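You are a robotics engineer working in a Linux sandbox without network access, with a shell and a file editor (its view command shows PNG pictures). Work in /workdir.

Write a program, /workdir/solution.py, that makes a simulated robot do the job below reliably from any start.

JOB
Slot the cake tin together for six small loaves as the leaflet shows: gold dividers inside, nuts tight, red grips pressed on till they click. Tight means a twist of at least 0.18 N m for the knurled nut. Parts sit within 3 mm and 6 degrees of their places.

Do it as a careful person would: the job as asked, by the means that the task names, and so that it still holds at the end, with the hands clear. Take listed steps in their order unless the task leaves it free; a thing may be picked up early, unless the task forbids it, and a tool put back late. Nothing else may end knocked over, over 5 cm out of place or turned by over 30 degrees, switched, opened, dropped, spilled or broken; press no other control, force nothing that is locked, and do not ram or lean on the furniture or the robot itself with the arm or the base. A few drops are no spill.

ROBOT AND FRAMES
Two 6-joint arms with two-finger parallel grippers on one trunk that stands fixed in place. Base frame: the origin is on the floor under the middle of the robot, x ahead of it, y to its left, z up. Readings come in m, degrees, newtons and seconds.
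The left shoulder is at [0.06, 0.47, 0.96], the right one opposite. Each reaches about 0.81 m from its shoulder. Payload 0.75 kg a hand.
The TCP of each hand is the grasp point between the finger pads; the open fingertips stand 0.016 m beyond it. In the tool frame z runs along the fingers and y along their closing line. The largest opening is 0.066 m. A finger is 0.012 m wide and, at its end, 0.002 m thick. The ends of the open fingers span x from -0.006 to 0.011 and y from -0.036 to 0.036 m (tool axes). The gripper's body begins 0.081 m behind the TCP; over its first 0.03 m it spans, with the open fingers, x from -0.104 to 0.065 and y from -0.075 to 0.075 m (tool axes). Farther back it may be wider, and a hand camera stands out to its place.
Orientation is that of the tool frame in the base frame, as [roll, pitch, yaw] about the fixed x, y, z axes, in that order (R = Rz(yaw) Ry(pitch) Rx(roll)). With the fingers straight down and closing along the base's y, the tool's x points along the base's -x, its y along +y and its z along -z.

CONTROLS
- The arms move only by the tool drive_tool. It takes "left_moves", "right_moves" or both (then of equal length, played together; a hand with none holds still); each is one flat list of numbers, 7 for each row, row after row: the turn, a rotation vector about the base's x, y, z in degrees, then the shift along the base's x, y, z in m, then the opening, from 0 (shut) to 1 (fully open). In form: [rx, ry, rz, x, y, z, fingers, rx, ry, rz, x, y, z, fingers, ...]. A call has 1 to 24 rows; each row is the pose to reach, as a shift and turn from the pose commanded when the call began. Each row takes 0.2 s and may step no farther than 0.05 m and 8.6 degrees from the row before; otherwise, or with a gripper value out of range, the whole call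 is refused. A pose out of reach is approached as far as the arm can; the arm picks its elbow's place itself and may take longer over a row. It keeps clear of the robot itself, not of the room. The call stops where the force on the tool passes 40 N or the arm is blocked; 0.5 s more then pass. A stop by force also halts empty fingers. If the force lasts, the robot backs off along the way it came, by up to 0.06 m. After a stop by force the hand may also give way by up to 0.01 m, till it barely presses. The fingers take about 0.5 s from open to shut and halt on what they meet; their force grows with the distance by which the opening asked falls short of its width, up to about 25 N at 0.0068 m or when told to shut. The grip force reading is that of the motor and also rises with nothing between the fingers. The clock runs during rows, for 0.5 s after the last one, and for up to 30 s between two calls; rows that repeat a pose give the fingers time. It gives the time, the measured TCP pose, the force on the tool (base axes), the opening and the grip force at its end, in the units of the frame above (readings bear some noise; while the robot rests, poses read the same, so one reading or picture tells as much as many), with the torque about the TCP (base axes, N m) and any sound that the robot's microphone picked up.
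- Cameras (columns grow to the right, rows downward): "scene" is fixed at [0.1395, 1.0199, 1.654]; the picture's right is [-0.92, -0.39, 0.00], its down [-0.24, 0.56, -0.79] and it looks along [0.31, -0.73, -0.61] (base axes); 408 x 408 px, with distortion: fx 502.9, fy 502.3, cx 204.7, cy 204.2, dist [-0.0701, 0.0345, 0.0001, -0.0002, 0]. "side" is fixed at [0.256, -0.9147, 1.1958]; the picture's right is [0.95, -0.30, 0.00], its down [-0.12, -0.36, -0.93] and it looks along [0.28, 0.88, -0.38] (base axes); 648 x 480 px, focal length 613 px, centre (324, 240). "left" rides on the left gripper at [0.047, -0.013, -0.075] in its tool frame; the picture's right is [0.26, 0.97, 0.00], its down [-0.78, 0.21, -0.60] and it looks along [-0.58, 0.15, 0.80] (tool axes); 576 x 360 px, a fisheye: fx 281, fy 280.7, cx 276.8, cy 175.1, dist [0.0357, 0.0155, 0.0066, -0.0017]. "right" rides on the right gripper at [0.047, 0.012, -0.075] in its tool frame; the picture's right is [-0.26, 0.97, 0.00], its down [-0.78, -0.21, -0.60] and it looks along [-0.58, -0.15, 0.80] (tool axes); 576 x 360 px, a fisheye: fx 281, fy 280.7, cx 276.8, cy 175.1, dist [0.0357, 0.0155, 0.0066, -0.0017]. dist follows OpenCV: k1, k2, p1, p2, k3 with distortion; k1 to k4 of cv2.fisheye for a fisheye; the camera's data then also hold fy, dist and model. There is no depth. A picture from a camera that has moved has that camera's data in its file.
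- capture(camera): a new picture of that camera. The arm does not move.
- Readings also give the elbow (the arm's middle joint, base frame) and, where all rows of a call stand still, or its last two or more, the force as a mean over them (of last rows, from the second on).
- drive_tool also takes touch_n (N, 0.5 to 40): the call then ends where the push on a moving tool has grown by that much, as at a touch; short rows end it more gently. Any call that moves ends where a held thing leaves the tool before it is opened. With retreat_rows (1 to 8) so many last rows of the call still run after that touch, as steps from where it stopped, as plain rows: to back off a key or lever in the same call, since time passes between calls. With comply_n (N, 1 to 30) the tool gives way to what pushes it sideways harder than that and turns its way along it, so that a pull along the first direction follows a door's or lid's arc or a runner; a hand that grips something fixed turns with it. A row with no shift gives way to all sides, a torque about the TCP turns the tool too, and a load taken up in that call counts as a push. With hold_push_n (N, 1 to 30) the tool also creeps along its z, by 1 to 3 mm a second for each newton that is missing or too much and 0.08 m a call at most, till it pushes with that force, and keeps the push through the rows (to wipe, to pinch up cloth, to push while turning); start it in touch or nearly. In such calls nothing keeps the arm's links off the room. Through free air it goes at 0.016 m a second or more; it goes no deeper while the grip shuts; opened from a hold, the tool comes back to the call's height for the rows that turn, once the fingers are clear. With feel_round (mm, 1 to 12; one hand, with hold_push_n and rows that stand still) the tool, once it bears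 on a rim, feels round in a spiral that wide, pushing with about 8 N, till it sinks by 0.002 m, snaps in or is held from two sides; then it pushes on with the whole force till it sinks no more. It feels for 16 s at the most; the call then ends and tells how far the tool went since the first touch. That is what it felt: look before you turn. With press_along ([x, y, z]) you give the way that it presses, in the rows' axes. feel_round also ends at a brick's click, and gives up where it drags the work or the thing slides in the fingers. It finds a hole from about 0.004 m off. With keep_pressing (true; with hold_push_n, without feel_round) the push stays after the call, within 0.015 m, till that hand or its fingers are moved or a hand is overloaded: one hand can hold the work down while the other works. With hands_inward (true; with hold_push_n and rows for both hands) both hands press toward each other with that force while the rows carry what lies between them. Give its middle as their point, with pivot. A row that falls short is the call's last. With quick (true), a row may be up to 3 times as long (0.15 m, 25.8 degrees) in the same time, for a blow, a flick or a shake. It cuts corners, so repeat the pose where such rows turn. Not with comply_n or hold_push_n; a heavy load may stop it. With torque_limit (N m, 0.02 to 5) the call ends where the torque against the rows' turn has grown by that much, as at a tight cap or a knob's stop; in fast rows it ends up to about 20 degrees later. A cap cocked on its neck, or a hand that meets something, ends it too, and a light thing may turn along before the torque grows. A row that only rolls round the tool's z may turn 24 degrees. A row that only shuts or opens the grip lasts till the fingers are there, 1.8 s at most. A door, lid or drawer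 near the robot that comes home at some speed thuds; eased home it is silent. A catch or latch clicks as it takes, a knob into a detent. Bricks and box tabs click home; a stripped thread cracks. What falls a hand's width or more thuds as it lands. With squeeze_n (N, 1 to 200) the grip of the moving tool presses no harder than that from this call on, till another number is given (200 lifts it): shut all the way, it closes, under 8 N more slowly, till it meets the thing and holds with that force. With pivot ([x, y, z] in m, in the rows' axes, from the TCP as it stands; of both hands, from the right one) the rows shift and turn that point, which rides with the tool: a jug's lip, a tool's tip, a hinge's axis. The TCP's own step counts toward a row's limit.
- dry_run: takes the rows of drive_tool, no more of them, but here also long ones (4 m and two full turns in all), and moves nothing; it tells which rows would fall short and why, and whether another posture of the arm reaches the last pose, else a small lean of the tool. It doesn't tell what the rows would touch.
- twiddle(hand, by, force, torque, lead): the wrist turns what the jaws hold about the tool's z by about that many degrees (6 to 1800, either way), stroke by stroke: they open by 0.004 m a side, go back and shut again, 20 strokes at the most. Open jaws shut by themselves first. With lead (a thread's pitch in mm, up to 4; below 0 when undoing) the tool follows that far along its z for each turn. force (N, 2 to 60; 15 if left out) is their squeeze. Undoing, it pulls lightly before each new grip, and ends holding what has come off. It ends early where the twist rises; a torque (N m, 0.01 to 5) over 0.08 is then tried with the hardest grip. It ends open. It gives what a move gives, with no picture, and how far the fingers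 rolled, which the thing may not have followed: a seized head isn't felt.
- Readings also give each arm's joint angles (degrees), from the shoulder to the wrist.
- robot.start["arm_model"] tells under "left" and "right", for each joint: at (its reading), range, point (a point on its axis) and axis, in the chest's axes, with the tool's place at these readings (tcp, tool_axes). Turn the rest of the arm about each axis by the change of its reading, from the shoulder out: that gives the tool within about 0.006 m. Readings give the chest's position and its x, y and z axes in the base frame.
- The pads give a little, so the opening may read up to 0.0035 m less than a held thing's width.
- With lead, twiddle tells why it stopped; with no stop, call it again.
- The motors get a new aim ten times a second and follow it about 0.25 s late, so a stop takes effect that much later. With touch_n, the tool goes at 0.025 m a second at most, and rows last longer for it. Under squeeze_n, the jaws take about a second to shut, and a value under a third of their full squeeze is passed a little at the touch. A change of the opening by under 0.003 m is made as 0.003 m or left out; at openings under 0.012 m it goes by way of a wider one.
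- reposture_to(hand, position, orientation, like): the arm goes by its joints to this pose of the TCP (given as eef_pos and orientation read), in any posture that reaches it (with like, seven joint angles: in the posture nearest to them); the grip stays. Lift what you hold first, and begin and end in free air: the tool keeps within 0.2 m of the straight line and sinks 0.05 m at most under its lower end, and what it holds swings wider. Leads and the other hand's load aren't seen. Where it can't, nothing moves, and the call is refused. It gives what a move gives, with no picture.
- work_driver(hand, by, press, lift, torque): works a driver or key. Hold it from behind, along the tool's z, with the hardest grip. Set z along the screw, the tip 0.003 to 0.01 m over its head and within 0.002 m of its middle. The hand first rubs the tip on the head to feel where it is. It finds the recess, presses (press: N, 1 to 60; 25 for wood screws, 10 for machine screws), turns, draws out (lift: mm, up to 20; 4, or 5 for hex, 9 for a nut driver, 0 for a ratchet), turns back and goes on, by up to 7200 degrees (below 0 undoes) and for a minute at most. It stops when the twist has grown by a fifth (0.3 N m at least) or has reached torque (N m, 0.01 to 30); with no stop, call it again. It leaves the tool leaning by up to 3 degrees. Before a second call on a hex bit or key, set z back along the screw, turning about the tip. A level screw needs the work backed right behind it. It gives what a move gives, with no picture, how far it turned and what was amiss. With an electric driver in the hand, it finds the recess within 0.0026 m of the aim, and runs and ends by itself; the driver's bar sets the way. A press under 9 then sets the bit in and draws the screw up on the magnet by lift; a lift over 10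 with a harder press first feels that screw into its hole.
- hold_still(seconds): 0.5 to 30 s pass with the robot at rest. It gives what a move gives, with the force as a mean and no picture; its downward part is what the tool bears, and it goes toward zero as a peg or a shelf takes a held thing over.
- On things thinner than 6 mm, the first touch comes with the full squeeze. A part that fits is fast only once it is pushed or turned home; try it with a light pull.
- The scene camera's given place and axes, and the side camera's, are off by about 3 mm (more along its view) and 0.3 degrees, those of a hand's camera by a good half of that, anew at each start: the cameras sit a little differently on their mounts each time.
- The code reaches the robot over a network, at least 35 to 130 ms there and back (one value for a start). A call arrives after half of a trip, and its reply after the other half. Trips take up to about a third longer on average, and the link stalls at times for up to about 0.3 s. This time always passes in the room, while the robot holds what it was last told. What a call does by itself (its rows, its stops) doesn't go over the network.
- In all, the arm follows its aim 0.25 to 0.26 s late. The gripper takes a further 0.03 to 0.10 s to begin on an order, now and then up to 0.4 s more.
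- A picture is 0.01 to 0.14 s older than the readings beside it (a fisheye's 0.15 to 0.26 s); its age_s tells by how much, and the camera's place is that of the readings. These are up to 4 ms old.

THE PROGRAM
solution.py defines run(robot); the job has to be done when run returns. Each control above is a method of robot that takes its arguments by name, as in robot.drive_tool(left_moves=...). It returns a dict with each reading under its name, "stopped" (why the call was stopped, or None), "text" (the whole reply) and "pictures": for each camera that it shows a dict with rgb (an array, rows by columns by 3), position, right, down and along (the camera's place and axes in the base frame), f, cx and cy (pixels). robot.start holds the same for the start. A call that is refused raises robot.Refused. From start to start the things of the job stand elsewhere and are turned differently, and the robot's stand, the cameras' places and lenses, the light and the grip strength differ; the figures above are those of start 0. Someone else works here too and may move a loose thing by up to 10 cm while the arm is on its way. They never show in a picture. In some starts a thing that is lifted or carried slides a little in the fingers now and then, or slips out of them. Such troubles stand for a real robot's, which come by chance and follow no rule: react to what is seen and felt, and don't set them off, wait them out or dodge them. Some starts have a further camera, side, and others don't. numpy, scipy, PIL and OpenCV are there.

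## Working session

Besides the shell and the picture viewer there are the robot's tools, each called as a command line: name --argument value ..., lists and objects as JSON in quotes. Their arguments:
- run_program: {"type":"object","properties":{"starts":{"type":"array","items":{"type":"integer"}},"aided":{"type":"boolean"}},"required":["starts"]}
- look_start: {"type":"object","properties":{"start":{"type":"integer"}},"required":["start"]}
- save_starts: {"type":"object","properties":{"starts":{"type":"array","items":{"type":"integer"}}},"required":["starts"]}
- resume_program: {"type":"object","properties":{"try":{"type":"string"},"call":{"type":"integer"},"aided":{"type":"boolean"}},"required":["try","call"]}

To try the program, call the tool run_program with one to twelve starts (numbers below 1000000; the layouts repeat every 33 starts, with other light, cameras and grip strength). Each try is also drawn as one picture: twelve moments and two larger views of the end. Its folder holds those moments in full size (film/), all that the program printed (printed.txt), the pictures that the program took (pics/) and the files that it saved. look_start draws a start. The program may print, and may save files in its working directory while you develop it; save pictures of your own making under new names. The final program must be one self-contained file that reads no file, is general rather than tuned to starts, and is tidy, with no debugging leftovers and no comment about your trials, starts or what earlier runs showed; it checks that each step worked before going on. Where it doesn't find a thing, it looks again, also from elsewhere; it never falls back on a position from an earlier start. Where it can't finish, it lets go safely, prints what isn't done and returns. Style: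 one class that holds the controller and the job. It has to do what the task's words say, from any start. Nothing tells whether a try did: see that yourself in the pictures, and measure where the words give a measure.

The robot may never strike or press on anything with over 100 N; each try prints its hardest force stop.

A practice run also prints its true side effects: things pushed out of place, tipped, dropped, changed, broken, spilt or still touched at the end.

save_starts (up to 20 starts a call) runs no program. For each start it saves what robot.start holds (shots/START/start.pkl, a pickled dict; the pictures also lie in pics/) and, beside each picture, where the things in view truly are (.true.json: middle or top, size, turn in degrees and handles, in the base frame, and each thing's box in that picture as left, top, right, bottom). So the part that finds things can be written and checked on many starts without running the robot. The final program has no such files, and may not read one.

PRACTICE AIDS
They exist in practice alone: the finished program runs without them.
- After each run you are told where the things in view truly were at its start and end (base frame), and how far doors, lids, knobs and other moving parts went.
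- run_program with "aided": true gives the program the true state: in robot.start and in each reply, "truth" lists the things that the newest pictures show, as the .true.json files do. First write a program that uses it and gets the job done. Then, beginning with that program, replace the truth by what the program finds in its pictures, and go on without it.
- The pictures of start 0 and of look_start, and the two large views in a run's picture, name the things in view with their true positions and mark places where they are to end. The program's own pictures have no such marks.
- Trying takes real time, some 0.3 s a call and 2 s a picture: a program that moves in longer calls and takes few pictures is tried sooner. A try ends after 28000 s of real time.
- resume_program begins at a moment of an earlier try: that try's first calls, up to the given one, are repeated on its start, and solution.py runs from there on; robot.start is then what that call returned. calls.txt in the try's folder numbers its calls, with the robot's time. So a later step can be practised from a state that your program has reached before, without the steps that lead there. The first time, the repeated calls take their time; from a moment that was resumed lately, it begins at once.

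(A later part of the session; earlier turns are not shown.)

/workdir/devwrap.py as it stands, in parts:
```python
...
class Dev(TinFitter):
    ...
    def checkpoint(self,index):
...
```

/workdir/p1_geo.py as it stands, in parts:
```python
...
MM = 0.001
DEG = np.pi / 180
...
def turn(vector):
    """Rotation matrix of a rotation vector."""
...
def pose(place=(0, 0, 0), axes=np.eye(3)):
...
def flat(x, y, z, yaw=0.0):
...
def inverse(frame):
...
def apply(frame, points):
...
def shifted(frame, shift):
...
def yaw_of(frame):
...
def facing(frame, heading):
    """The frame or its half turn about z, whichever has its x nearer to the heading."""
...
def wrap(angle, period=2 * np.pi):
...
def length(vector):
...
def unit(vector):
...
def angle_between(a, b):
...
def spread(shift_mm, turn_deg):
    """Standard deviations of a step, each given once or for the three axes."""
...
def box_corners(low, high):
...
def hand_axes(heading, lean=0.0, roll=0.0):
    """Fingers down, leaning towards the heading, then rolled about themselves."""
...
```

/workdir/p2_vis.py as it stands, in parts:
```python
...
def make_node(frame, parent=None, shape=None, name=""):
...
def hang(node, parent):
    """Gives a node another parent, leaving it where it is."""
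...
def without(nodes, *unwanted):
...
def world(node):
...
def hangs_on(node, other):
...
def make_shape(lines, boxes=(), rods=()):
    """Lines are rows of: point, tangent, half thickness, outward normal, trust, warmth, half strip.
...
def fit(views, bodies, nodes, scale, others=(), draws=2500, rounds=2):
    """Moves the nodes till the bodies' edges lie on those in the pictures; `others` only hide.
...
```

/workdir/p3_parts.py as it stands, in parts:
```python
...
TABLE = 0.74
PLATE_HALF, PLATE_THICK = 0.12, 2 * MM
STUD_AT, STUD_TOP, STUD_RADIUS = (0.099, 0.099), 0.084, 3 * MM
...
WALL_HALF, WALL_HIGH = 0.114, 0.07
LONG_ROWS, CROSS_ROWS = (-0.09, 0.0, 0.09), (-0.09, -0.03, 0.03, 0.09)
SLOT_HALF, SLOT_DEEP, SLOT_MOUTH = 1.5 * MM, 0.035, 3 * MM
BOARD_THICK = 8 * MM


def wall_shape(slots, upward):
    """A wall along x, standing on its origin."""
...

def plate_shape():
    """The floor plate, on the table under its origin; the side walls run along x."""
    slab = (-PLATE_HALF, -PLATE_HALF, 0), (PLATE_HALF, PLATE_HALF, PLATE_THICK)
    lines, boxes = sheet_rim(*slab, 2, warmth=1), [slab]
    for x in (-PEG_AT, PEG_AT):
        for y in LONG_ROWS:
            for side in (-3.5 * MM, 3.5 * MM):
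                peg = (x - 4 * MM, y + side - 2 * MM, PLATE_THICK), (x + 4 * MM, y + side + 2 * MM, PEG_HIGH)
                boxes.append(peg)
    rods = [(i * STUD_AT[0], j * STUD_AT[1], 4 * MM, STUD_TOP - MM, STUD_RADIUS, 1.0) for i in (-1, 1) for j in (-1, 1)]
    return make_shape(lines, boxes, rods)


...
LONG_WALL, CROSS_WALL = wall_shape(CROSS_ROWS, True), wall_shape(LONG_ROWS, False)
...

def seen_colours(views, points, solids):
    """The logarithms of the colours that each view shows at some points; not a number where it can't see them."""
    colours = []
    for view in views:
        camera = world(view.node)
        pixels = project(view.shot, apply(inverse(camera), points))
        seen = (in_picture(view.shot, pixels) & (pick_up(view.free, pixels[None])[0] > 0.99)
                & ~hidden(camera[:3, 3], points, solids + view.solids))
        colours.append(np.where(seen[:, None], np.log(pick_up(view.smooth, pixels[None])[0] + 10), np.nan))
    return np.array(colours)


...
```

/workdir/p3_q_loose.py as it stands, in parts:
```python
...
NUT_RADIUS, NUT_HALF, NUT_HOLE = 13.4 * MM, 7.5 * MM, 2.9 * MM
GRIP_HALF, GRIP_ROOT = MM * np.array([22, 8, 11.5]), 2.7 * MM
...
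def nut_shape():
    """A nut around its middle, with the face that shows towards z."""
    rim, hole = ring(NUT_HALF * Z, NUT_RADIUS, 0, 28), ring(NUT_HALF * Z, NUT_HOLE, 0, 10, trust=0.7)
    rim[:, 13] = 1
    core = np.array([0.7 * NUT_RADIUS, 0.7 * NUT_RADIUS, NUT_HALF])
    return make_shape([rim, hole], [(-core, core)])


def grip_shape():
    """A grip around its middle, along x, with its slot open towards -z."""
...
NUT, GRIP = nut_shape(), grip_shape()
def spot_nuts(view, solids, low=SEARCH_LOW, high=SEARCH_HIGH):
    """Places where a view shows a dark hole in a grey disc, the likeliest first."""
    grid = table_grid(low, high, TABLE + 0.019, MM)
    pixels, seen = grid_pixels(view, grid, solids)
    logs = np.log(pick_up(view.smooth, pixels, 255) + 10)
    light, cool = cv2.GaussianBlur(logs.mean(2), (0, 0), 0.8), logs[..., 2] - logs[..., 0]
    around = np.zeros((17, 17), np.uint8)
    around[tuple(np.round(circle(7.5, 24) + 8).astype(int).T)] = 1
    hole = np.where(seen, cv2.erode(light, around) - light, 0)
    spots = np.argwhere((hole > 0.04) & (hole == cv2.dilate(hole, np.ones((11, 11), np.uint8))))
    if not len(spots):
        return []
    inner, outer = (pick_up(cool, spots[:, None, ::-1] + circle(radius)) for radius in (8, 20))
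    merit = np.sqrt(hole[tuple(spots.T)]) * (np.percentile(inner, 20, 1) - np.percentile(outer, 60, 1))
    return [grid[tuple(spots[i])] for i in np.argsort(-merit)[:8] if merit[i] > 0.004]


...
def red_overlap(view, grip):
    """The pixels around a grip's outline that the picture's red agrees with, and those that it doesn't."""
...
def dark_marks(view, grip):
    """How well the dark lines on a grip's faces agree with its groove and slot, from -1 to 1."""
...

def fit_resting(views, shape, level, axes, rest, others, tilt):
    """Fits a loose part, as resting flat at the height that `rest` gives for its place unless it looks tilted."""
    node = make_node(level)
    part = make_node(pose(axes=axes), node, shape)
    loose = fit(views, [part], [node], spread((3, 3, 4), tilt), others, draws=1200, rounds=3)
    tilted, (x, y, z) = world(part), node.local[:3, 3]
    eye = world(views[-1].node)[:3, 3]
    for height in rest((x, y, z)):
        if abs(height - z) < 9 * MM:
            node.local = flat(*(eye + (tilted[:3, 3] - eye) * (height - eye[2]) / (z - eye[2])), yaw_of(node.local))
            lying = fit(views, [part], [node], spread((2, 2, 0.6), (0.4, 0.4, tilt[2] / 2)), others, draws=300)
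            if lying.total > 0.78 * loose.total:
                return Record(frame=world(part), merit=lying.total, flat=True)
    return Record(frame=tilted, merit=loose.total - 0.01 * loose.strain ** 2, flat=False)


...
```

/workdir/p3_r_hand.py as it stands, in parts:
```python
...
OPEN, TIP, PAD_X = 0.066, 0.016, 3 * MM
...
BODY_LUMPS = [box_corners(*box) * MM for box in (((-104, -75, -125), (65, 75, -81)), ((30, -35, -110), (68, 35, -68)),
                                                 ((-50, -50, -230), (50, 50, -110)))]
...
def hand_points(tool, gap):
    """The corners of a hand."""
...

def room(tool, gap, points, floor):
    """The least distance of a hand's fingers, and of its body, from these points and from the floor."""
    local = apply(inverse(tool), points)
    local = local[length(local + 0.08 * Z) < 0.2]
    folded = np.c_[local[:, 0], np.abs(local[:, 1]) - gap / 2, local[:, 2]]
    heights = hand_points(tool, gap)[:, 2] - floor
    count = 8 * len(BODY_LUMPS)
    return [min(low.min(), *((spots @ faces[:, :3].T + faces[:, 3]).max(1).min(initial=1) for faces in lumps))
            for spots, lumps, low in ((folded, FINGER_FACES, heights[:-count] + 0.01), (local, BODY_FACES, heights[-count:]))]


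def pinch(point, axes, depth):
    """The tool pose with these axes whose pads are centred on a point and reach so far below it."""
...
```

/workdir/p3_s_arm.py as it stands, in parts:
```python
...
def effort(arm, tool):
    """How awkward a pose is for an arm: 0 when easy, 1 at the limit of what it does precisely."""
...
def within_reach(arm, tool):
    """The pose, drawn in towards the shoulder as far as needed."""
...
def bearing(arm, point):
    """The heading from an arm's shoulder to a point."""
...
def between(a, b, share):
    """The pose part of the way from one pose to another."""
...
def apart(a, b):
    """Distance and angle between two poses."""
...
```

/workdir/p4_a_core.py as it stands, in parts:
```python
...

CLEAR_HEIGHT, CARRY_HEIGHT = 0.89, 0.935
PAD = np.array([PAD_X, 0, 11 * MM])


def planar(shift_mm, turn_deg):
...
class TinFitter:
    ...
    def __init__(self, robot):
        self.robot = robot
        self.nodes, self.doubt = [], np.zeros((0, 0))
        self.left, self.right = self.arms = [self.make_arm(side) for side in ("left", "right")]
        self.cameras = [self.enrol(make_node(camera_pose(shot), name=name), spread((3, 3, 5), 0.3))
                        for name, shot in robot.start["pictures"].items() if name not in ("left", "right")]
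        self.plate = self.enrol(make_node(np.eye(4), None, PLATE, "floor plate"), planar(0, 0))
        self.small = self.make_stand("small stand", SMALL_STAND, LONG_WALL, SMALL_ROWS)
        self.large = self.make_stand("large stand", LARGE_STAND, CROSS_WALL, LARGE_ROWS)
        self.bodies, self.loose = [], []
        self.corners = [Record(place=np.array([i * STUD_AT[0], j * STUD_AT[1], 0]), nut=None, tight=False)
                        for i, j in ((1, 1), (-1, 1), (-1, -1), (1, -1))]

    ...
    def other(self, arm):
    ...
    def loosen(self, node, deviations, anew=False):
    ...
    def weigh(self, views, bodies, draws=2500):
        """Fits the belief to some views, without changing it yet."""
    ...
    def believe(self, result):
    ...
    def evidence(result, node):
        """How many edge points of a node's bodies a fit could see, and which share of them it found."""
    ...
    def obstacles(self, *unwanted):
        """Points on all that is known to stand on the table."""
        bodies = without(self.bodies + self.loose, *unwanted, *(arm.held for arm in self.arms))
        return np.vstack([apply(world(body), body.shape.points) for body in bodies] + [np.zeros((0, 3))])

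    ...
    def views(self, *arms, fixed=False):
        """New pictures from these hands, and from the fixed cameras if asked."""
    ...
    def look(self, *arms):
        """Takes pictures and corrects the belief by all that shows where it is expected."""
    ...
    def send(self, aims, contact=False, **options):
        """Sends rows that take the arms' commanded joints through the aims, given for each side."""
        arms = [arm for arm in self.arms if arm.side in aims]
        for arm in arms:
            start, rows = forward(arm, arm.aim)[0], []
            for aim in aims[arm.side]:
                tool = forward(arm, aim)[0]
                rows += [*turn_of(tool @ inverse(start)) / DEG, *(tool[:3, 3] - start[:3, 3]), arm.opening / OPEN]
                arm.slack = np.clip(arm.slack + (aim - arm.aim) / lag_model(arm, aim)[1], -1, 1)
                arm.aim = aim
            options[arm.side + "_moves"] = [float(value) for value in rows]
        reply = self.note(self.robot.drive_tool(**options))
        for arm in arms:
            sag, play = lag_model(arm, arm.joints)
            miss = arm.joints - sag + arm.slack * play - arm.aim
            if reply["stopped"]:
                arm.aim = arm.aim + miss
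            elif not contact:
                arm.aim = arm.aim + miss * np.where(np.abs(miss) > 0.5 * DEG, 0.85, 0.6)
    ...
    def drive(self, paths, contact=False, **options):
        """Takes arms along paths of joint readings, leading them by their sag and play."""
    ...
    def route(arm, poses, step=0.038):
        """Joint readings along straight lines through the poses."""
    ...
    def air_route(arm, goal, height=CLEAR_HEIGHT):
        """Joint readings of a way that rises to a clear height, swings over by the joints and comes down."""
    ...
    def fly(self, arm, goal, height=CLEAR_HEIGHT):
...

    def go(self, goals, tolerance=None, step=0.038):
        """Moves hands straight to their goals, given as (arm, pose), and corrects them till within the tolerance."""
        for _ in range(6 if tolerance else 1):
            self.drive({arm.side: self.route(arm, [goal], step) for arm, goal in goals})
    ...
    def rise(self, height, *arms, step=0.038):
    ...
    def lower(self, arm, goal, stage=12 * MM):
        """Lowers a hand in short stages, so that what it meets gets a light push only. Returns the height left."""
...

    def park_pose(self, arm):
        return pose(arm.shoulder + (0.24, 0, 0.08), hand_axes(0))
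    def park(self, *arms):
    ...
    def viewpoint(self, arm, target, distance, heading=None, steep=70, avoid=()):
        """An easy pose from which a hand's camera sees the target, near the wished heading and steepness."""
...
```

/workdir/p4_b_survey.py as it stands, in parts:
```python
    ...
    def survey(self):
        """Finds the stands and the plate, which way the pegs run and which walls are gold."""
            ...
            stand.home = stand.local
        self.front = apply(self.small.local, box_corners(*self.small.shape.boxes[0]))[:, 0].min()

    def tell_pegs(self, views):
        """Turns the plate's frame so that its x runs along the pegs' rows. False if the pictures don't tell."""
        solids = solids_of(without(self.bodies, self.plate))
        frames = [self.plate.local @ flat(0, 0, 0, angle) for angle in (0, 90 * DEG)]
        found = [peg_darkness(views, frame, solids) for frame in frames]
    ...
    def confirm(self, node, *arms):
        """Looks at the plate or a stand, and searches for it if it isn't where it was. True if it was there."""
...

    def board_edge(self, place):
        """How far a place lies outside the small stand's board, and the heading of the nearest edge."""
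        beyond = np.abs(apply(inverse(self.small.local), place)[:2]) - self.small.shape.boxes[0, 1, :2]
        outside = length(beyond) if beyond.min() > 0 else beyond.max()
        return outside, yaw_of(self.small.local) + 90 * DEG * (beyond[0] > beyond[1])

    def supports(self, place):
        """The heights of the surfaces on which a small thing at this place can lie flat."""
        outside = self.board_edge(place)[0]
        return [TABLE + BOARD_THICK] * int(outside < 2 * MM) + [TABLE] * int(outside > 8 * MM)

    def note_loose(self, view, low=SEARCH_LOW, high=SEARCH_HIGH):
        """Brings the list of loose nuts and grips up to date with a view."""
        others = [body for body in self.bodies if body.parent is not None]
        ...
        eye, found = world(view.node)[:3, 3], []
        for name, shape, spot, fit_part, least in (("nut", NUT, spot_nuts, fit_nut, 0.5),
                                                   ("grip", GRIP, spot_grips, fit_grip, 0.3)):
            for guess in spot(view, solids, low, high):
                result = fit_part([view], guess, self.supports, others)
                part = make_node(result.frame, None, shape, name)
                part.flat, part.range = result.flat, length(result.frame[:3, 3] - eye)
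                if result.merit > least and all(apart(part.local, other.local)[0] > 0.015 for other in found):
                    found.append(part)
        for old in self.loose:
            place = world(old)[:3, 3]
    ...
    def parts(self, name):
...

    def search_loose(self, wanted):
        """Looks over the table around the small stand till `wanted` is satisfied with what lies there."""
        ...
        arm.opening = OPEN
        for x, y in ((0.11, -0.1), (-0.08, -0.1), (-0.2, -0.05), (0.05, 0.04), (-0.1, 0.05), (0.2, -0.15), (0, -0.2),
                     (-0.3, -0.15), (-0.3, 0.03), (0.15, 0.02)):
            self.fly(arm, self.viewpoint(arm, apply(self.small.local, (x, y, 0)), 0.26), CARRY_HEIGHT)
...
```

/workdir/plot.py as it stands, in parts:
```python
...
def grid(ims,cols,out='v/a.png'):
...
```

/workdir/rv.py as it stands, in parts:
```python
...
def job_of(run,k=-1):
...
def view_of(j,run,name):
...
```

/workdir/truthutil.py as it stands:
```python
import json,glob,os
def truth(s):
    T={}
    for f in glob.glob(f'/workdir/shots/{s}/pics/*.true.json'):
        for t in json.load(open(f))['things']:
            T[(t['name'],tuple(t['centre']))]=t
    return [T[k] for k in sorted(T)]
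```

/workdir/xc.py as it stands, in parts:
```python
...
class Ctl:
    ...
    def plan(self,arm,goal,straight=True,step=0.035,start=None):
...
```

View /workdir/v/a.png

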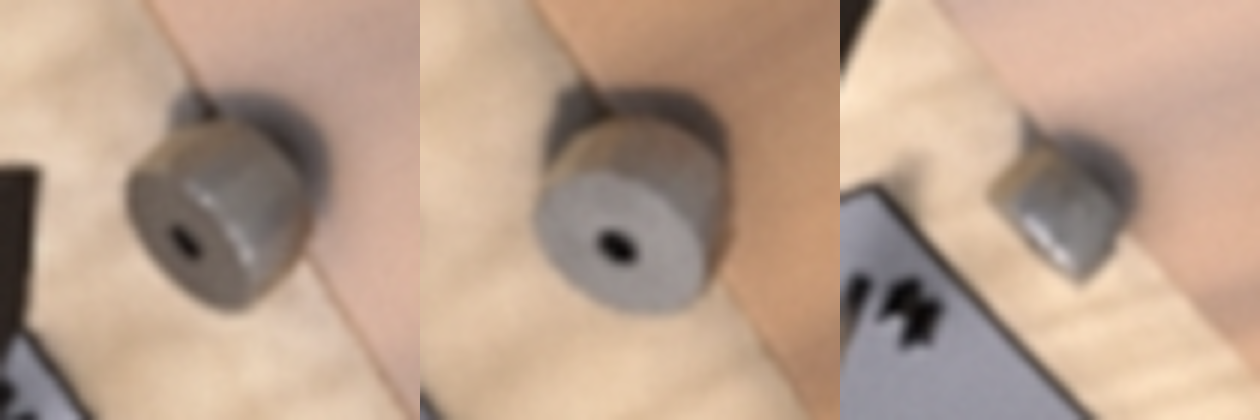

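```bash
cd /workdir && python - <<'E'
s=open('p3_q_loose.py').read()
a=s.index('def fit_resting')
s=s[:a]+'''def slide_to(frame, eye, height):
    """The pose, slid along the line of sight to a height."""
    return pose(eye + (frame[:3, 3] - eye) * (height - eye[2]) / (frame[2, 3] - eye[2]), frame)


def fit_nut(views, spot, floors, edge, others):
    """The pose of a nut whose hole shows at a spot: flat on one of the floors, or leaning on an edge."""
    eye, results = world(views[-1].node)[:3, 3], []
    rests = [(floor, 0) for floor in floors] + [(TABLE, lean * DEG) for lean in (22, 38) if edge is not None]
    for floor, lean in rests:
        face = pose(spot, turn((edge or 0) * Z) @ turn(lean * Y))
        face = slide_to(face, eye, floor + NUT_RADIUS * np.sin(lean) + 2 * NUT_HALF * np.cos(lean))
        node = make_node(face @ pose(-NUT_HALF * Z), None, NUT)
        doubt = spread((3, 3, 0.8), (2, 5, 0) if lean else (0.4, 0.4, 0))
        merit = fit(views, [node], [node], doubt, others, draws=400, rounds=3).total
        results.append(Record(frame=node.local, merit=merit, flat=not lean))
    return max(results, key=lambda result: result.merit + 0.05 * result.flat)


def fit_grip(views, spot, floors, edge, others):
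    """The pose of a grip near a level spot, whichever way up it lies."""
    eye, results = world(views[-1].node)[:3, 3], []
    for quarter in range(4):
        node = make_node(shifted(spot, -4 * MM * Z))
        grip = make_node(pose(axes=turn(quarter * 90 * DEG * X)), node, GRIP)
        loose = fit(views, [grip], [node], spread((3, 3, 4), (10, 6, 6)), others, draws=1200, rounds=3)
        level, low = flat(*node.local[:3, 3], yaw_of(node.local)), apply(world(grip), GRIP.points)[:, 2].min()
        frame = slide_to(world(grip), eye, level[2, 3] + TABLE - low) if low < TABLE + 9 * MM else world(grip)
        result = Record(frame=frame, merit=loose.total - 0.01 * loose.strain ** 2, flat=False)
        for height in np.add(floors, GRIP_HALF[2 - quarter % 2]):
            if abs(height - level[2, 3]) < 9 * MM and not result.flat:
                node.local = slide_to(level, eye, height)
                lying = fit(views, [grip], [node], spread((2, 2, 0.6), (0.4, 0.4, 3)), others, draws=300)
                if lying.total > (0.6 if edge is None else 0.85) * loose.total:
                    result = Record(frame=world(grip), merit=lying.total, flat=True)
        agree, differ = np.sum([red_overlap(view, result.frame) for view in views], 0)
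        result.merit += 2 * (agree / (agree + differ + 1) - 0.8)
        result.merit += 0.3 * np.mean([dark_marks(view, result.frame) for view in views])
        results.append(result)
    return max(results, key=lambda result: result.merit)
'''
open('p3_q_loose.py','w').write(s)
s=open('p4_b_survey.py').read()
a=s.index('    def board_edge'); b=s.index('    def note_loose')
s=s[:a]+'''    def board_edge(self, place):
        """How far a place lies outside the small stand's board, and the heading that leads out over the nearest edge."""
        distance, out = off_board(self.small.local, self.small.shape, place)
        return distance, yaw_of(self.small.local) + np.arctan2(out[1], out[0])

    def supports(self, place, size):
        """The floors on which a thing of this size may lie at a place, and the edge on which it may lean, if any."""
        outside, heading = self.board_edge(place)
        on_plate = np.abs(apply(inverse(self.plate.local), place)[:2]).max() < PLATE_HALF
        floors = [TABLE + BOARD_THICK] * int(outside < 7 * MM) + [TABLE + PLATE_THICK * on_plate] * int(outside > 5 * MM)
        return floors, heading if -5 * MM < outside < size + 10 * MM else None

'''+s[b:]
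s=s.replace('''        for name, shape, spot, fit_part, least in (("nut", NUT, spot_nuts, fit_nut, 0.5),
                                                   ("grip", GRIP, spot_grips, fit_grip, 0.3)):
            for guess in spot(view, solids, low, high):
                result = fit_part([view], guess, self.supports, others)
''','''        for name, shape, spot, fit_part, least in (("nut", NUT, spot_nuts, fit_nut, 0.5),
                                                   ("grip", GRIP, spot_grips, fit_grip, 0.3)):
            for guess in spot(view, solids, low, high):
                result = fit_part([view], guess, *self.supports(guess[:3, 3], shape.points[:, 0].max()), others)
''')
s=s.replace('''        for x, y in ((0.11, -0.1), (-0.08, -0.1), (-0.2, -0.05), (0.05, 0.04), (-0.1, 0.05), (0.2, -0.15), (0, -0.2),
                     (-0.3, -0.15), (-0.3, 0.03), (0.15, 0.02)):''','''        for x, y in ((0.11, -0.1), (-0.08, -0.1), (0.19, -0.14), (0, -0.2), (-0.2, -0.05), (0.07, 0.04), (-0.08, 0.05),
                     (0.2, -0.02), (-0.2, -0.18), (0.3, -0.12), (0, -0.08)):''')
open('p4_b_survey.py','w').write(s)
s=open('p3_q_loose.py').read()
s=s.replace('''    return [grid[tuple(spots[i])] for i in''','''    return [pose(grid[tuple(spots[i])]) for i in''').replace("face = pose(spot, turn(","face = pose(spot[:3, 3], turn(")
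open('p3_q_loose.py','w').write(s)
s=open('p3_parts.py').read()
s=s.replace('''


def seen_colours''','''

def off_board(frame, shape, place):
    """How far a place lies outside the outline of a stand's board or the plate, and the way out in its axes."""
    local = apply(inverse(frame), place)[:2]
    beyond = np.abs(local) - shape.boxes[0, 1, :2]
    return length(beyond) if beyond.min() > 0 else beyond.max(), np.sign(local) * (beyond == beyond.max())


def seen_colours''')
open('p3_parts.py','w').write(s)
E
cat > t.py <<'E'
exec(open('rv.py').read())
np.set_printoptions(precision=1)
for s,names in ((0,('014_left','017_left','027_left','029_left')),(7,None),(13,None)):
  run='014_start%d'%s; j=job_of(run); T=truth(s)
  for n in names or [os.path.basename(f)[:-4] for f in sorted(glob.glob(f'runs/{run}/pics/*left.png'))[-2:]]:
    v=view_of(j,run,n); r=j.weigh([v],j.bodies); j.believe(r); j.loose=[]
    for p in j.note_loose(v):
        t=min([t for t in T if p.name in t['name']],key=lambda t:length(t['centre']-world(p)[:3,3]))
        print(s,n,p.name,p.flat,(world(p)[:3,3]-t['centre'])/MM,'tilt %.0f %d'%(angle_between(world(p)[:3,2],Z)/DEG,t['tilt']))
E
python t.py
```

```text
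0 014_left nut True [1.2 1.6 0.3] tilt 0 0
0 014_left nut True [1.1 1.4 0. ] tilt 0 0
0 014_left nut True [1.2 1.4 0.5] tilt 0 0
0 014_left grip True [1.  1.2 0.3] tilt 0 0
0 017_left nut True [1.4 1.9 0.4] tilt 0 0
0 017_left nut True [1.2 1.4 0.5] tilt 0 0
0 017_left grip True [ 4.6 -0.1  7.5] tilt 0 115
0 027_left nut True [1.3 1.2 0.3] tilt 0 0
0 027_left nut True [1.2 1.  0.4] tilt 0 0
0 027_left nut False [0.7 1.6 0.7] tilt 41 40
0 027_left grip True [1.3 1.1 0.2] tilt 0 0
0 029_left nut True [1.1 1.  0.4] tilt 0 0
0 029_left nut True [0.8 0.8 0.4] tilt 0 0
0 029_left nut True [1.2 1.1 0.4] tilt 0 0
0 029_left grip False [-0.4 -0.6  0.6] tilt 102 115
0 029_left grip True [1.  1.  0.3] tilt 0 0
7 014_left nut True [ 2.4 -1.3  0.1] tilt 0 0
7 014_left nut True [ 2.2 -1.2  0.6] tilt 0 0
7 014_left nut True [ 2.4 -1.   0.4] tilt 0 0
7 014_left grip True [ 2.3 -1.3  0. ] tilt 90 90
7 017_left nut False [ 1.7  0.3 -0.1] tilt 23 25
7 017_left grip False [ 1.9  0.2 -0.9] tilt 73 68
13 014_left nut True [2.  0.5 0.4] tilt 0 0
13 014_left nut True [1.4 0.4 0.5] tilt 0 0
13 014_left nut True [ 1.7 -0.   0.7] tilt 0 0
13 014_left grip True [1.7 0.1 0.4] tilt 0 0
13 017_left nut True [2.1 0.8 0.3] tilt 0 0
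13 017_left nut True [2.3 0.3 0.4] tilt 0 0
13 017_left nut True [ 2.  -0.3  0.6] tilt 0 0
13 017_left grip True [ 2.2  1.  -0.2] tilt 90 90
```

```bash
cd /workdir && python - <<'E'
s=open('p4_b_survey.py').read()
s=s.replace('''                if result.merit > least and all(apart(part.local, other.local)[0] > 0.015 for other in found):
                    found.append(part)
''','''                shows = np.isfinite(seen_colours([view], apply(part.local, shape.points), [])).mean()
                fresh = all(apart(part.local, other.local)[0] > 0.015 for other in found)
                if result.merit > least and shows > 0.85 and fresh:
                    found.append(part)
''')
open('p4_b_survey.py','w').write(s)
E
grep -n "stud" xc.py x*.py | head -20; sed -n 1,60p runs/006_start0/printed.txt | cut -c1-200 | head -40
```

```text
x1.py:5:    studs=sorted([apply(P,(i*.099,j*.099,0)) for i in(-1,1) for j in(-1,1)],key=lambda p:p[0])[:2]
x1.py:6:    sl,sr=sorted(studs,key=lambda p:-p[1])
x2.py:13:    P=world(plate); s=max([apply(P,(i*.099,j*.099,STUD_TOP)) for i in(-1,1) for j in(-1,1)],key=lambda p:p[1]); print('stud',s)
  look left total 0.76 fault [ 0.7 -0.4 -0.4 -0.6  0.9 -0.1] sd [0.27 0.19 0.25 0.07 0.08 0.05]
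  go left ['1.1/0.2']
  look left total 0.72 fault [-0.5 -1.6  0.6 -0.5  0.3  0.8] sd [0.25 0.12 0.28 0.08 0.08 0.05]
  go left ['0.3/0.3']
  look left total 0.73 fault [ 0.2 -2.1  0.4 -0.3  0.   0.8] sd [0.15 0.07 0.3  0.08 0.07 0.06]
  look right total 0.75 fault [ 0.7 -3.4 -1.1 -1.2 -0.6  1. ] sd [0.37 0.2  0.21 0.06 0.1  0.05]
  go right ['2.4/0.1', '3.5/0.2', '2.6/0.4', '0.5/0.2']
  look right total 0.81 fault [ 0.8 -4.2 -0.9 -1.2 -0.5  1.2] sd [0.21 0.12 0.14 0.06 0.07 0.04]
  go right ['1.0/0.2']
  look right total 0.69 fault [ 0.8 -5.3 -1.8 -0.9 -0.5  1.4] sd [0.15 0.07 0.31 0.09 0.08 0.05]
pinch t 14.2 tcp [0.441  0.0267 0.7956] F [-0.5  1.   5.6] M [0.24 0.18 0.06] gap 0.0057 grip 25.4 {}
pinch t 16.0 tcp [ 0.4388 -0.1748  0.8001] F [-1.5 -0.7  2.5] M [ 0.08  0.04 -0.02] gap 0.0055 grip 24.6 {}
   T tin floor plate [0.54, -0.076, 0.782] -91.0 0
   T large wall stand [0.53, -0.361, 0.754] -91.0 0
   T small wall stand [0.545, 0.23, 0.754] -90.0 0
drag t 18.4 tcp [ 0.3887 -0.0093  0.7964] F [-2.1  8.   0.8] M [-0.11 -0.12  0.02] gap 0.0057 grip 25.0 {}
drag t 18.4 tcp [ 0.4456 -0.2019  0.7985] F [-2.3  0.6 -1.9] M [ 0.11 -0.04  0.04] gap 0.0057 grip 25.3 {}
   T tin floor plate [0.513, -0.079, 0.782] -74.0 0
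   T large wall stand [0.531, -0.364, 0.754] -91.0 0
   T small wall stand [0.545, 0.23, 0.754] -90.0 0
drag t 20.7 tcp [ 0.3434 -0.0645  0.7931] F [-1.9  7.9 -1.1] M [-0.11 -0.1   0.05] gap 0.0059 grip 25.1 {}
drag t 20.7 tcp [ 0.4691 -0.2196  0.797 ] F [-4.7 -4.7  2.2] M [-0.01 -0.13  0.05] gap 0.0059 grip 25.2 {}
   T tin floor plate [0.482, -0.081, 0.782] -51.0 0
   T large wall stand [0.539, -0.382, 0.754] -88.0 0
   T small wall stand [0.545, 0.23, 0.754] -90.0 0
   T tin floor plate [0.481, -0.08, 0.782] -50.0 0
   T knurled nut [0.488, 0.23, 0.755] 71.0 0
   T knurled nut [0.477, 0.395, 0.747] 113.0 0
   T knurled nut [0.425, 0.197, 0.755] -90.0 0
   T knurled nut [0.438, 0.09, 0.754] -119.0 40
   T large wall stand [0.539, -0.382, 0.754] -88.0 0
```

```bash
cd /workdir && python - <<'E'
s=open('p3_r_hand.py').read()
s=s.replace('''def room(tool, gap''','''def hand_cloud(tool):
    """Points all over a hand."""
    body = [np.stack(np.meshgrid(*np.linspace(lump[0], lump[-1], 4).T), -1).reshape(-1, 3) for lump in BODY_LUMPS]
    return np.vstack([hand_points(tool, OPEN / 2), apply(tool, np.vstack(body))])


def room(tool, gap''')
open('p3_r_hand.py','w').write(s)
s=open('p4_a_core.py').read()
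s=s.replace('''        self.bodies, self.loose = [], []
''','''        self.bodies, self.loose, self.backdrop = [], [], np.zeros((0, 3))
''')
s=s.replace("for body in bodies] + [np.zeros((0, 3))])","for body in bodies] + [self.backdrop])")
s=s.replace('''    def park_pose(self, arm):''','''    def close_on(self, goals, width, squeeze=200):
        """Brings open hands down to their goals and shuts them. True if each has met a thing of that width."""
        arms = [arm for arm, _ in goals]
        self.go([(arm, within_reach(arm, shifted(goal, 0.024 * Z))) for arm, goal in goals], 1.5 * MM)
        if any(self.lower(arm, goal) > 3.5 * MM for arm, goal in goals):
            return False
        self.go(goals, 1.2 * MM, rounds=2)
        self.fingers(0, *arms, squeeze=squeeze)
        return all(max(0.4 * size, size - 4.5 * MM) < arm.gap < size + 2.5 * MM
                   for arm, size in zip(arms, np.broadcast_to(width, len(arms))))

    def let_go(self, opening, *arms, height=0.045):
        """Opens hands where they are and lifts them clear."""
        self.fingers(opening, *arms)
        for arm in arms:
            arm.held = None
        self.rise(height, *arms, step=0.02)

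    def hold(self, arm, part, frame):
        """Notes that a hand holds a part, which has this pose in the tool's frame."""
        arm.held, arm.pad.local = part, pose(PAD)
        part.parent, part.local = arm.pad, inverse(arm.pad.local) @ frame
        self.loosen(arm.pad, spread((1, 0.25, 1), (0.3, 1, 0.3)), anew=True)

    def park_pose(self, arm):''')
s=s.replace('''    def go(self, goals, tolerance=None, step=0.038):''','''    def go(self, goals, tolerance=None, step=0.038, rounds=6):''').replace("for _ in range(6 if tolerance else 1):","for _ in range(rounds if tolerance else 1):")
open('p4_a_core.py','w').write(s)
s=open('p4_b_survey.py').read()
s=s.replace('''        self.front = apply(self.small.local, box_corners(*self.small.shape.boxes[0]))[:, 0].min()
''','''        self.front = apply(self.small.local, box_corners(*self.small.shape.boxes[0]))[:, 0].min()
        # The leaflet stands behind the plate, and the hands keep out of there.
        x, y = self.plate.local[:2, 3]
        self.backdrop = np.array([(x + PLATE_HALF + 0.09 + 0.2 * z, y + side, TABLE + z)
                                  for side in np.linspace(-0.16, 0.16, 17) for z in np.linspace(0, 0.3, 16)])
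''')
open('p4_b_survey.py','w').write(s)
E
cat > p4_c_loose.py <<'E'

    # ---- nuts and grips that lie loose

    def holds_at(self, arm, point, depth, opening, headings, leans, *unwanted):
        """The ways of pinching a point for which the hand has reach and room, each with its cost."""
        points, holds = self.obstacles(*unwanted), []
        points = points[length(points - point) < 0.28]
        for heading, lean in product(headings, leans):
            tool = pinch(point, hand_axes(heading, lean * DEG), depth)
            strain = effort(arm, tool)
            if strain <= 1:
                fingers, body = room(tool, opening, points, TABLE + BOARD_THICK)
                if fingers > 1.5 * MM and body > 5 * MM:
                    swing = abs(wrap(heading - bearing(arm, point)))
                    cost = strain ** 2 + abs(lean) / 60 + swing / 4 + 3 * MM / fingers + 6 * MM / body
                    holds.append(Record(tool=tool, heading=heading, lean=lean, opening=opening, cost=cost))
        return holds

    def part_holds(self, part, leans, by_ends=True):
        """The ways in which the left hand can take a loose nut or grip."""
        frame = world(part)
        place = frame[:3, 3]
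        if part.name == "nut":
            width, depth = 2 * NUT_RADIUS, 4 * MM
            headings = np.arange(12) * 30 * DEG if part.flat else self.board_edge(place)[1] + np.array([0, np.pi])
        else:
            width, depth = 2 * GRIP_HALF[0 if by_ends else 1], 5 * MM
            headings = yaw_of(frame) + np.array([0, np.pi]) + by_ends * np.pi / 2
        holds = self.holds_at(self.left, place, depth, width + 0.014, headings, leans, part)
        for hold in holds:
            hold.width, hold.depth = width, depth
        return holds

    def look_again(self, part):
        """Looks at a loose part from where the left hand is. Returns it as now seen, or None if it has gone."""
        place = world(part)[:3, 3]
        view = self.look(self.left).views[0]
        self.loose = without(self.loose, part)
        same = [seen for seen in self.note_loose(view, place[:2] - 0.045, place[:2] + 0.045)
                if seen.name == part.name and length(world(seen)[:3, 3] - place) < 0.02]
        return same[0] if same else None

    def take(self, part, choose):
        """Takes a loose part with the hold that `choose` picks for it. Returns that hold, or None."""
        arm, hold = self.left, choose(part)
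        for _ in range(3):
            if hold is None:
                return None
            arm.opening, planned = OPEN, hold
            self.fly(arm, shifted(hold.tool, 0.06 * Z), CLEAR_HEIGHT)
            part = self.look_again(part)
            hold = part and choose(part)
            if hold and np.all(np.array(apart(hold.tool, planned.tool)) < (0.012, 20 * DEG)):
                break
        else:
            return None
        arm.opening = hold.opening
        if not self.close_on([(arm, hold.tool)], hold.width):
            self.let_go(hold.opening, arm, height=0.06)
            self.look_again(part)
            return None
        frame = inverse(arm.hand.local) @ world(part)
        self.hold(arm, part, shifted(frame, -frame[1, 3] * Y))
        self.rise(0.03, arm, step=0.015)
        return hold

    def free_spots(self, part):
        """Places on the small stand's board with the most room around them, and near the left arm."""
        others = [body for body in without(self.bodies + self.loose, part, self.small) if body is not self.left.held]
        points = np.vstack([apply(world(body), body.shape.points) for body in others])[:, :2]
        spots = apply(self.small.local, [(x, y, BOARD_THICK) for x in np.linspace(-0.105, 0.105, 8)
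                                         for y in np.linspace(-0.13, -0.03, 5)])
        merit = [min(length(points - spot[:2]).min(), 0.055) - 0.15 * max(length(spot - self.left.shoulder), 0.5)
                 for spot in spots]
        return spots[np.argsort(merit)[::-1][:6]]

    def move_part(self, part):
        """Moves a loose part to a free spot on the board; a grip is also rolled towards standing on its slot."""
        leans = range(0, 49, 8) if part.name == "nut" else range(-36, 49, 6)

        def choose(seen):
            holds = self.part_holds(seen, leans)
            if not holds:
                return None
            height = 0.011 if seen.name == "grip" else NUT_HALF
            puts = [put for spot in self.free_spots(seen) for put in self.holds_at(
                self.left, spot + height * Z, holds[0].depth, holds[0].opening,
                bearing(self.left, spot) + np.arange(-90, 91, 45) * DEG, leans, seen)]
            pairs = [(hold.cost + put.cost + roll_cost(seen, put.tool @ inverse(hold.tool) @ world(seen)), hold, put)
                     for hold in holds for put in puts]
            if not pairs:
                return None
            _, hold, hold.put = min(pairs, key=lambda pair: pair[0])
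            return hold

        hold = self.take(part, choose)
        if hold is not None:
            self.set_down(self.left, hold.put.tool, hold.opening)
        return hold is not None

    def set_down(self, arm, tool, opening):
        """Sets the held nut or grip on the board, with the hand near this pose, and sees how it has come to lie."""
        part = arm.held
        low = apply(tool @ inverse(arm.hand.local) @ world(part), part.shape.points)[:, 2].min()
        tool = shifted(tool, (TABLE + BOARD_THICK + MM - low) * Z)
        self.fly(arm, shifted(tool, 0.024 * Z), CLEAR_HEIGHT + 0.01)
        self.lower(arm, tool)
        hang(part, self.small)
        self.let_go(opening, arm, height=0.06)
        self.fingers(OPEN, arm)
        self.look_again(part)
E
python - <<'E'
s=open('/workdir/p3_q_loose.py').read()
s=s.replace('''    core = np.array([0.7 * NUT_RADIUS, 0.7 * NUT_RADIUS, NUT_HALF])
    return make_shape([rim, hole], [(-core, core)])
''','''    core = np.array([0.7 * NUT_RADIUS, 0.7 * NUT_RADIUS, NUT_HALF])
    shape = make_shape([rim, hole], [(-core, core)])
    shape.points = np.vstack([rim[:, :3], rim[::2, :3] * (1, 1, -1)])
    return shape
''')
s+='''

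def roll_cost(part, frame):
    """How badly it serves to let go of a nut or grip in this pose: nuts are wanted flat, grips on their slots."""
    tilt = angle_between(frame[:3, 2], Z) / DEG
    if part.name == "nut":
        return np.interp(tilt, (0, 42, 50), (0, 2, 20))
    return np.interp(tilt, (0, 18, 30, 45, 90, 125, 145), (0, 1.5, 12, 12, 8, 10, 20))
'''
open('/workdir/p3_q_loose.py','w').write(s)
E
cat > p4_d_tin.py <<'E'

    # ---- turning the tin

    def corner_track(self, arm, corner, frames):
        """The best tool poses with which an arm follows a corner through as many of these poses of the plate as it can."""
        low = not any(wall.parent is self.plate for wall in self.small.walls)
        height = NUT_SEAT + 2 * MM if corner.nut else STUD_TOP - (12 if low else 5) * MM
        points = [apply(frame, corner.place + height * Z) for frame in frames]
        # On a nut the hand turns a little less than the tin, which can only tighten it.
        headings = [bearing(arm, points[0]) + 0.92 * wrap(yaw_of(frame) - yaw_of(frames[0])) if corner.nut
                    else bearing(arm, point) for frame, point in zip(frames, points)]
        others = self.obstacles(*[body for body in self.bodies if hangs_on(body, self.plate)])
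        best = Record(tools=[], cost=0, corner=corner)
        for lean, swing in product(range(0, 49, 8), range(-90, 91, 15) if corner.nut else (-20, 0, 20)):
            tools = [pinch(point, hand_axes(heading + swing * DEG, lean * DEG), 4.5 * MM)
                     for point, heading in zip(points, headings)]
            strains = np.maximum.accumulate([effort(arm, tool) for tool in tools])
            count = int(np.sum(strains <= 1))
            cost = strains[count - 1] ** 2 + lean / 50 + abs(swing) / 100 + bool(corner.nut) + 3 * points[0][0]
            if count and (count, -cost) > (len(best.tools), -best.cost):
                if min(room(tools[0], 0.04, others, TABLE + WALL_HIGH * (not low))) > 5 * MM:
                    best = Record(tools=tools[:count], cost=cost, corner=corner)
        return best

    def plan_turn(self, frames):
        """A track for each hand, such that the two take the tin as far as they can through these poses."""
        plans = []
        for pair in product(*([self.corner_track(arm, corner, frames) for corner in self.corners] for arm in self.arms)):
            clear = [length(apply(a, -0.11 * Z) - apply(b, -0.11 * Z)) > 0.21 and a[1, 3] > b[1, 3] - 0.05
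                     and length(a[:3, 3] - b[:3, 3]) > 0.15 for a, b in zip(pair[0].tools, pair[1].tools)]
            plans.append(((clear + [False]).index(False), -pair[0].cost - pair[1].cost, pair))
        count, _, pair = max(plans, key=lambda plan: plan[:2])
        if count < 2:
            raise RuntimeError("can't get both hands on the tin")
        for track in pair:
            track.tools = track.tools[:count]
        return pair

    def turn_tin(self, goal):
        """Slides the tin to a pose with both hands, each pinching a stud or a nut."""
        for _ in range(7):
            distance, angle = apart(self.plate.local, goal)
            if distance < 8 * MM and angle < 5 * DEG:
                return
            start = self.plate.local
            shares = np.linspace(0, 1, int(max(distance / 0.008, angle / (5 * DEG))) + 3)
            frames = [pose(between(start, goal, min(1, 2 * share))[:3, 3], between(start, goal, share)) for share in shares]
            pair = self.plan_turn(frames)
            for arm, track in zip(self.arms, pair):
                arm.opening = 0.044 if track.corner.nut else 0.026
            self.drive({arm.side: self.air_route(arm, shifted(track.tools[0], 0.055 * Z), CLEAR_HEIGHT + 0.01)
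                        for arm, track in zip(self.arms, pair)})
            if not self.confirm(self.plate, *self.arms) or apart(self.plate.local, start)[0] > 8 * MM:
                continue
            tracks = [[self.plate.local @ inverse(start) @ tool for tool in track.tools] for track in pair]
            openings = [arm.opening for arm in self.arms]
            widths = [2 * (NUT_RADIUS if track.corner.nut else STUD_RADIUS) for track in pair]
            if self.close_on([(arm, tools[0]) for arm, tools in zip(self.arms, tracks)], widths, 14):
                before = self.hand_line()
                self.drive({arm.side: self.route(arm, tools[1:]) for arm, tools in zip(self.arms, tracks)}, contact=True)
                self.plate.local = self.hand_line() @ inverse(before) @ self.plate.local
                self.loosen(self.plate, planar(3, 1.5))
            self.let_go(openings, *self.arms, height=0.06)
            for stand in (self.small, self.large):
                self.loosen(stand, planar(1.5, 0.5))
            self.confirm(self.plate, *self.arms)
        raise RuntimeError("the tin doesn't follow the hands")

    def hand_line(self):
        """The level frame between the two hands' pads."""
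        a, b = (apply(arm.hand.local, PAD) for arm in self.arms)
        return flat(*(a + b)[:2] / 2, 0, np.arctan2(*(a - b)[1::-1]))

    def work_pose(self):
        """A place for the tin beside the small stand, turned so that each arm works along one set of walls."""
        choices = []
        for back, yaw in product((-0.015, 0.01, 0.035, 0.06), range(-60, -34, 5)):
            x = max(self.front + back, 0.385)
            side = apply(self.small.local, (self.small.shape.boxes[0, 1, 0], 0, 0))[1]
            frame = flat(x, side - SWEEP, TABLE, yaw * DEG)
            cost = sum(self.wall_hold(arm, wall, [frame @ seat], self.backdrop).cost for arm, wall, seat in (
                (self.left, self.small.walls[0], wall_seat(LONG_ROWS[0], False)),
                (self.left, self.small.walls[0], wall_seat(LONG_ROWS[-1], False)),
                (self.right, self.large.walls[0], wall_seat(CROSS_ROWS[0], True)),
                (self.right, self.large.walls[0], wall_seat(CROSS_ROWS[-1], True))))
            choices.append((cost + abs(yaw + 45) / 100 + 6 * max(0, 0.04 - back), frame))
        return facing(min(choices, key=lambda choice: choice[0])[1], yaw_of(self.plate.local))

    def make_room(self, work):
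        """Clears the table where the tin is going to turn, and where the small stand may have to slide."""
        self.search_loose(lambda: len(self.parts("nut")) >= 4 and len(self.parts("grip")) >= 2, 4)
        centres = np.linspace(self.plate.local[:2, 3], work[:2, 3], 5)
        slide = self.stand_slide(work)

        def in_the_way(part):
            place = world(part)[:3, 3]
            ahead = min(self.board_edge(place + share * slide * -1)[0] for share in (0, 0.5, 1))
            return (part.parent is None or not part.flat) and (
                length(centres - place[:2]).min() < SWEEP + 0.025 or (slide.any() and ahead < 0.03))

        for _ in range(10):
            blocking = [part for part in self.loose if in_the_way(part)]
            if not blocking:
                break
            self.move_part(blocking[0])
        self.park(self.left)
        short = SWEEP + 3 * MM - off_board(self.large.local, self.large.shape, work[:3, 3])[0]
        if short > 4 * MM:
            self.slide_stand(self.right, self.large, self.large.walls[1], -min(short, 0.04) * self.large.local[:3, 1])
E
cat > p4_e_walls.py <<'E'

    # ---- walls

    def wall_hold(self, arm, wall, frames, points):
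        """The best hold, in its own frame, of a wall that has to be at these poses and lifted from the last one."""
        crossing = wall.shape is CROSS_WALL
        choices = []
        for offset, lean, heading in product((-60, -45, -30, -18, 18, 30, 45) if crossing else (-60, -45, -15, 0, 15, 45),
                                             range(0, 41, 8), (0, np.pi)):
            hold = flat(0, 0, 0, heading) @ pinch((offset * MM, 0, WALL_HIGH - 8 * MM), hand_axes(0, lean * DEG), 9 * MM)
            tools = [frame @ hold for frame in frames]
            strain = max(effort(arm, tool) for tool in tools + [shifted(tools[-1], 0.075 * Z), shifted(tools[0], 0.02 * Z)])
            swing = max(abs(wrap(yaw_of(frame) + heading - bearing(arm, frame[:3, 3]))) for frame in frames)
            cost = strain ** 2 + 10 * max(0, strain - 1) + (offset / 50) ** 2 + lean / 80 + swing / 5
            choices.append(Record(tool=hold, strain=strain, cost=cost, tools=tools))
        for choice in sorted(choices, key=lambda choice: choice.cost):
            if all(min(room(tool, WALL_OPENING, points, TABLE)) > 6 * MM for tool in choice.tools):
                return choice
        raise RuntimeError("no room to hold a wall")

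    def pinch_wall(self, arm, wall, goals):
        """Shuts a hand on a wall's top edge, in a way that also suits the poses to which the wall is to go."""
        for _ in range(4):
            seen = world(wall)
            hold = self.wall_hold(arm, wall, [seen, *goals], self.obstacles(wall)).tool
            arm.opening = WALL_OPENING
            self.fly(arm, shifted(seen @ hold, 0.05 * Z))
            if self.confirm(wall.parent, arm) and apart(world(wall), seen)[0] < 0.015:
                if self.close_on([(arm, world(wall) @ hold)], 2 * MM):
                    return
                self.let_go(WALL_OPENING, arm, height=0.06)
                self.loosen(wall.parent, planar(3, 1))
        raise RuntimeError("can't get hold of a wall")

    def slide_stand(self, arm, stand, wall, shift):
        """Slides a stand over the table by one of its walls."""
        self.pinch_wall(arm, wall, [shifted(world(wall), shift)])
        before = arm.hand.local
        self.drive({arm.side: self.route(arm, [shifted(before, shift)], 8 * MM)}, contact=True)
        stand.local = shifted(stand.local, (arm.hand.local - before)[:3, 3] * (1, 1, 0))
        self.loosen(stand, planar(4, 2))
        self.let_go(WALL_OPENING, arm, height=0.06)
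        self.confirm(stand, arm)

    def stand_slide(self, tin):
        """How far the small stand has to come nearer for the left hand to take its farthest wall."""
        wall = self.small.walls[-1]
        seat = facing(tin @ wall_seat(self.far_first(LONG_ROWS, False, tin)[0], False), yaw_of(world(wall)))
        for distance in (0, *np.arange(0.02, 0.11, 0.01)):
            shift = -distance * self.small.local[:3, 1]
            if self.wall_hold(self.left, wall, [shifted(world(wall), shift), seat], self.backdrop).strain < 0.97:
                break
        return shift

    @staticmethod
    def far_first(rows, crossing, tin):
        return sorted(rows, key=lambda row: -(tin @ wall_seat(row, crossing))[0, 3])

    def lift_wall(self, arm, wall, seat):
        self.pinch_wall(arm, wall, [self.plate.local @ seat])
        frame = inverse(arm.hand.local) @ world(wall)
        # The pads have squared the wall up between them.
        grasped = apply(inverse(frame), PAD) * (1, 0, 1)
        square = turn(np.cross(frame[:3, 1], np.sign(frame[1, 1]) * Y)) @ frame[:3, :3]
        self.hold(arm, wall, pose(PAD - square @ grasped, square))
        self.loosen(wall, spread(0, 0), anew=True)
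        self.rise(0.03, arm, step=8 * MM)
        self.rise(0.06, arm, step=0.02)

    def see_held(self, arm, *arms):
        """Looks how a held part sits in the fingers, allowing for more slip till it is found."""
        views = self.views(*arms)
        self.loosen(self.plate, planar(0.7, 0.2))
        for slip in (1, 3, 9):
            self.loosen(arm.pad, slip * spread((0.7, 0, 0.7), (0, 0.7, 0)))
            result = self.weigh(views, self.bodies + [arm.held] * (arm.held.name != "wall"), 1500 * slip)
            count, share = self.evidence(result, arm.pad)
            if count > 8 and share > 0.5 and self.evidence(result, self.plate)[1] > 0.4:
                self.believe(result)
                return True
        return False

    def tool_for(self, arm, frame):
        """The tool pose that brings the held part to a pose."""
        return frame @ inverse(world(arm.held)) @ arm.hand.local

    def lower_wall(self, arm, wall, seat):
        """Carries the held wall over its seat and lowers it, while the other hand watches from the side."""
        watcher, goal = self.other(arm), self.plate.local @ seat
        tool = self.tool_for(arm, goal)
        heading = yaw_of(facing(goal @ flat(0, 0, 0, np.pi / 2), bearing(watcher, goal[:3, 3])))
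        watcher.opening = OPEN
        self.fly(watcher, self.viewpoint(watcher, goal[:3, 3] + 0.06 * Z, 0.27, heading, 45,
                                         [hand_cloud(shifted(tool, height * Z)) for height in (0, 0.06, 0.12)]))
        self.fly(arm, shifted(tool, 0.1 * Z), CARRY_HEIGHT)
        for height in (0.09, 0.076 if wall.shape is CROSS_WALL else 0.024):
            self.loosen(arm.pad, spread((0.3, 0, 0.3), (0, 0.3, 0)))
            if not self.see_held(arm, *self.arms):
                raise RuntimeError("can't see the wall in the hand")
            tool = self.tool_for(arm, self.plate.local @ seat)
            self.go([(arm, within_reach(arm, shifted(tool, max(height, 0.076) * Z)))], MM)
            if height < 0.076:
                self.lower(arm, shifted(tool, height * Z))
        return self.lower(arm, tool)

    def seat_error(self, wall, seat, *arms):
        """Looks at a wall in the tin. Returns the largest distance of its corners from their places."""
        self.look(*arms)
        return length(apply(wall.local, wall.shape.points) - apply(seat, wall.shape.points)).max()

    def place_wall(self, arm, wall, row):
        seat = wall_seat(row, wall.shape is CROSS_WALL)
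        seat = inverse(self.plate.local) @ facing(self.plate.local @ seat, yaw_of(world(wall)))
        for _ in range(4):
            self.lift_wall(arm, wall, seat)
            left = self.lower_wall(arm, wall, seat)
            hang(wall, self.plate)
            if left < 4 * MM:
                wall.local = shifted(seat, (wall.local - seat)[:3, 3] @ seat[:3, 0] * seat[:3, 0])
            self.loosen(wall, spread((1.5, 0.6, 2 + left / MM / 2), (1, 0.7, 0.3)), anew=True)
            self.let_go(0.016, arm, height=0.06)
            if self.seat_error(wall, seat, *self.arms) < 2.4 * MM:
                return
        raise RuntimeError("a wall doesn't go into its place")
E
python - <<'E'
s=open('/workdir/p3_parts.py').read()
s=s.replace("BOARD_THICK = 8 * MM\n","BOARD_THICK = 8 * MM\nNUT_SEAT = 0.0795\nSWEEP = 0.177  # room that the plate needs to turn\n")
s=s.replace('''def plate_shape():''','''def wall_seat(row, crossing):
    """The place of a wall on the plate."""
    return flat(row, 0, PLATE_THICK, 90 * DEG) if crossing else flat(0, row, PLATE_THICK)


def plate_shape():''')
open('/workdir/p3_parts.py','w').write(s)
s=open('/workdir/p4_a_core.py').read()
s=s.replace("CLEAR_HEIGHT, CARRY_HEIGHT = 0.89, 0.935\n","CLEAR_HEIGHT, CARRY_HEIGHT = 0.89, 0.935\nWALL_OPENING = 0.022\n")
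s=s.replace('''        for arm in arms:
            arm.opening = opening
        return''','''        for arm, arm.opening in zip(arms, np.broadcast_to(opening, len(arms))):
            pass
        return''').replace('''        for arm, arm.opening in zip(arms, np.broadcast_to(opening, len(arms))):
            pass
''','''        for arm, own in zip(arms, np.broadcast_to(opening, len(arms))):
            arm.opening = own
''')
open('/workdir/p4_a_core.py','w').write(s)
s=open('/workdir/p4_b_survey.py').read()
s=s.replace("def search_loose(self, wanted):","def search_loose(self, wanted, most=None):").replace("(0.2, -0.02), (-0.2, -0.18), (0.3, -0.12), (0, -0.08)):","(0.2, -0.02), (-0.2, -0.18), (0.3, -0.12), (0, -0.08))[:most]:")
open('/workdir/p4_b_survey.py','w').write(s)
E
cat > p4_h_job.py <<'E'

    # ---- the steps of the leaflet

    def prepare(self):
        self.survey()
        work = self.work_pose()
        self.make_room(work)
        self.turn_tin(work)

    def long_walls(self):
        self.park(self.right)
        silver = [wall for wall in self.small.walls[::-1] if not wall.gold]
        gold = next(wall for wall in self.small.walls if wall.gold)
        slide = self.stand_slide(self.plate.local)
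        if slide.any():
            self.slide_stand(self.left, self.small, self.small.walls[0], slide)
        for wall, row in zip(silver, self.far_first(LONG_ROWS[::2], False, self.plate.local)):
            self.place_wall(self.left, wall, row)
        back = (self.small.home - self.small.local)[:3, 3]
        if length(back) > 0.032:
            self.slide_stand(self.left, self.small, gold, back - 0.025 * unit(back))
        self.place_wall(self.left, gold, LONG_ROWS[1])

    def cross_walls(self):
        self.park(self.left)
        for golden, rows in ((False, CROSS_ROWS[::3]), (True, CROSS_ROWS[1:3])):
            walls = [wall for wall in self.large.walls[::-1] if wall.gold == golden]
            for wall, row in zip(walls, self.far_first(rows, True, self.plate.local)):
                self.place_wall(self.right, wall, row)
E
echo ok
```

```text
ok
```

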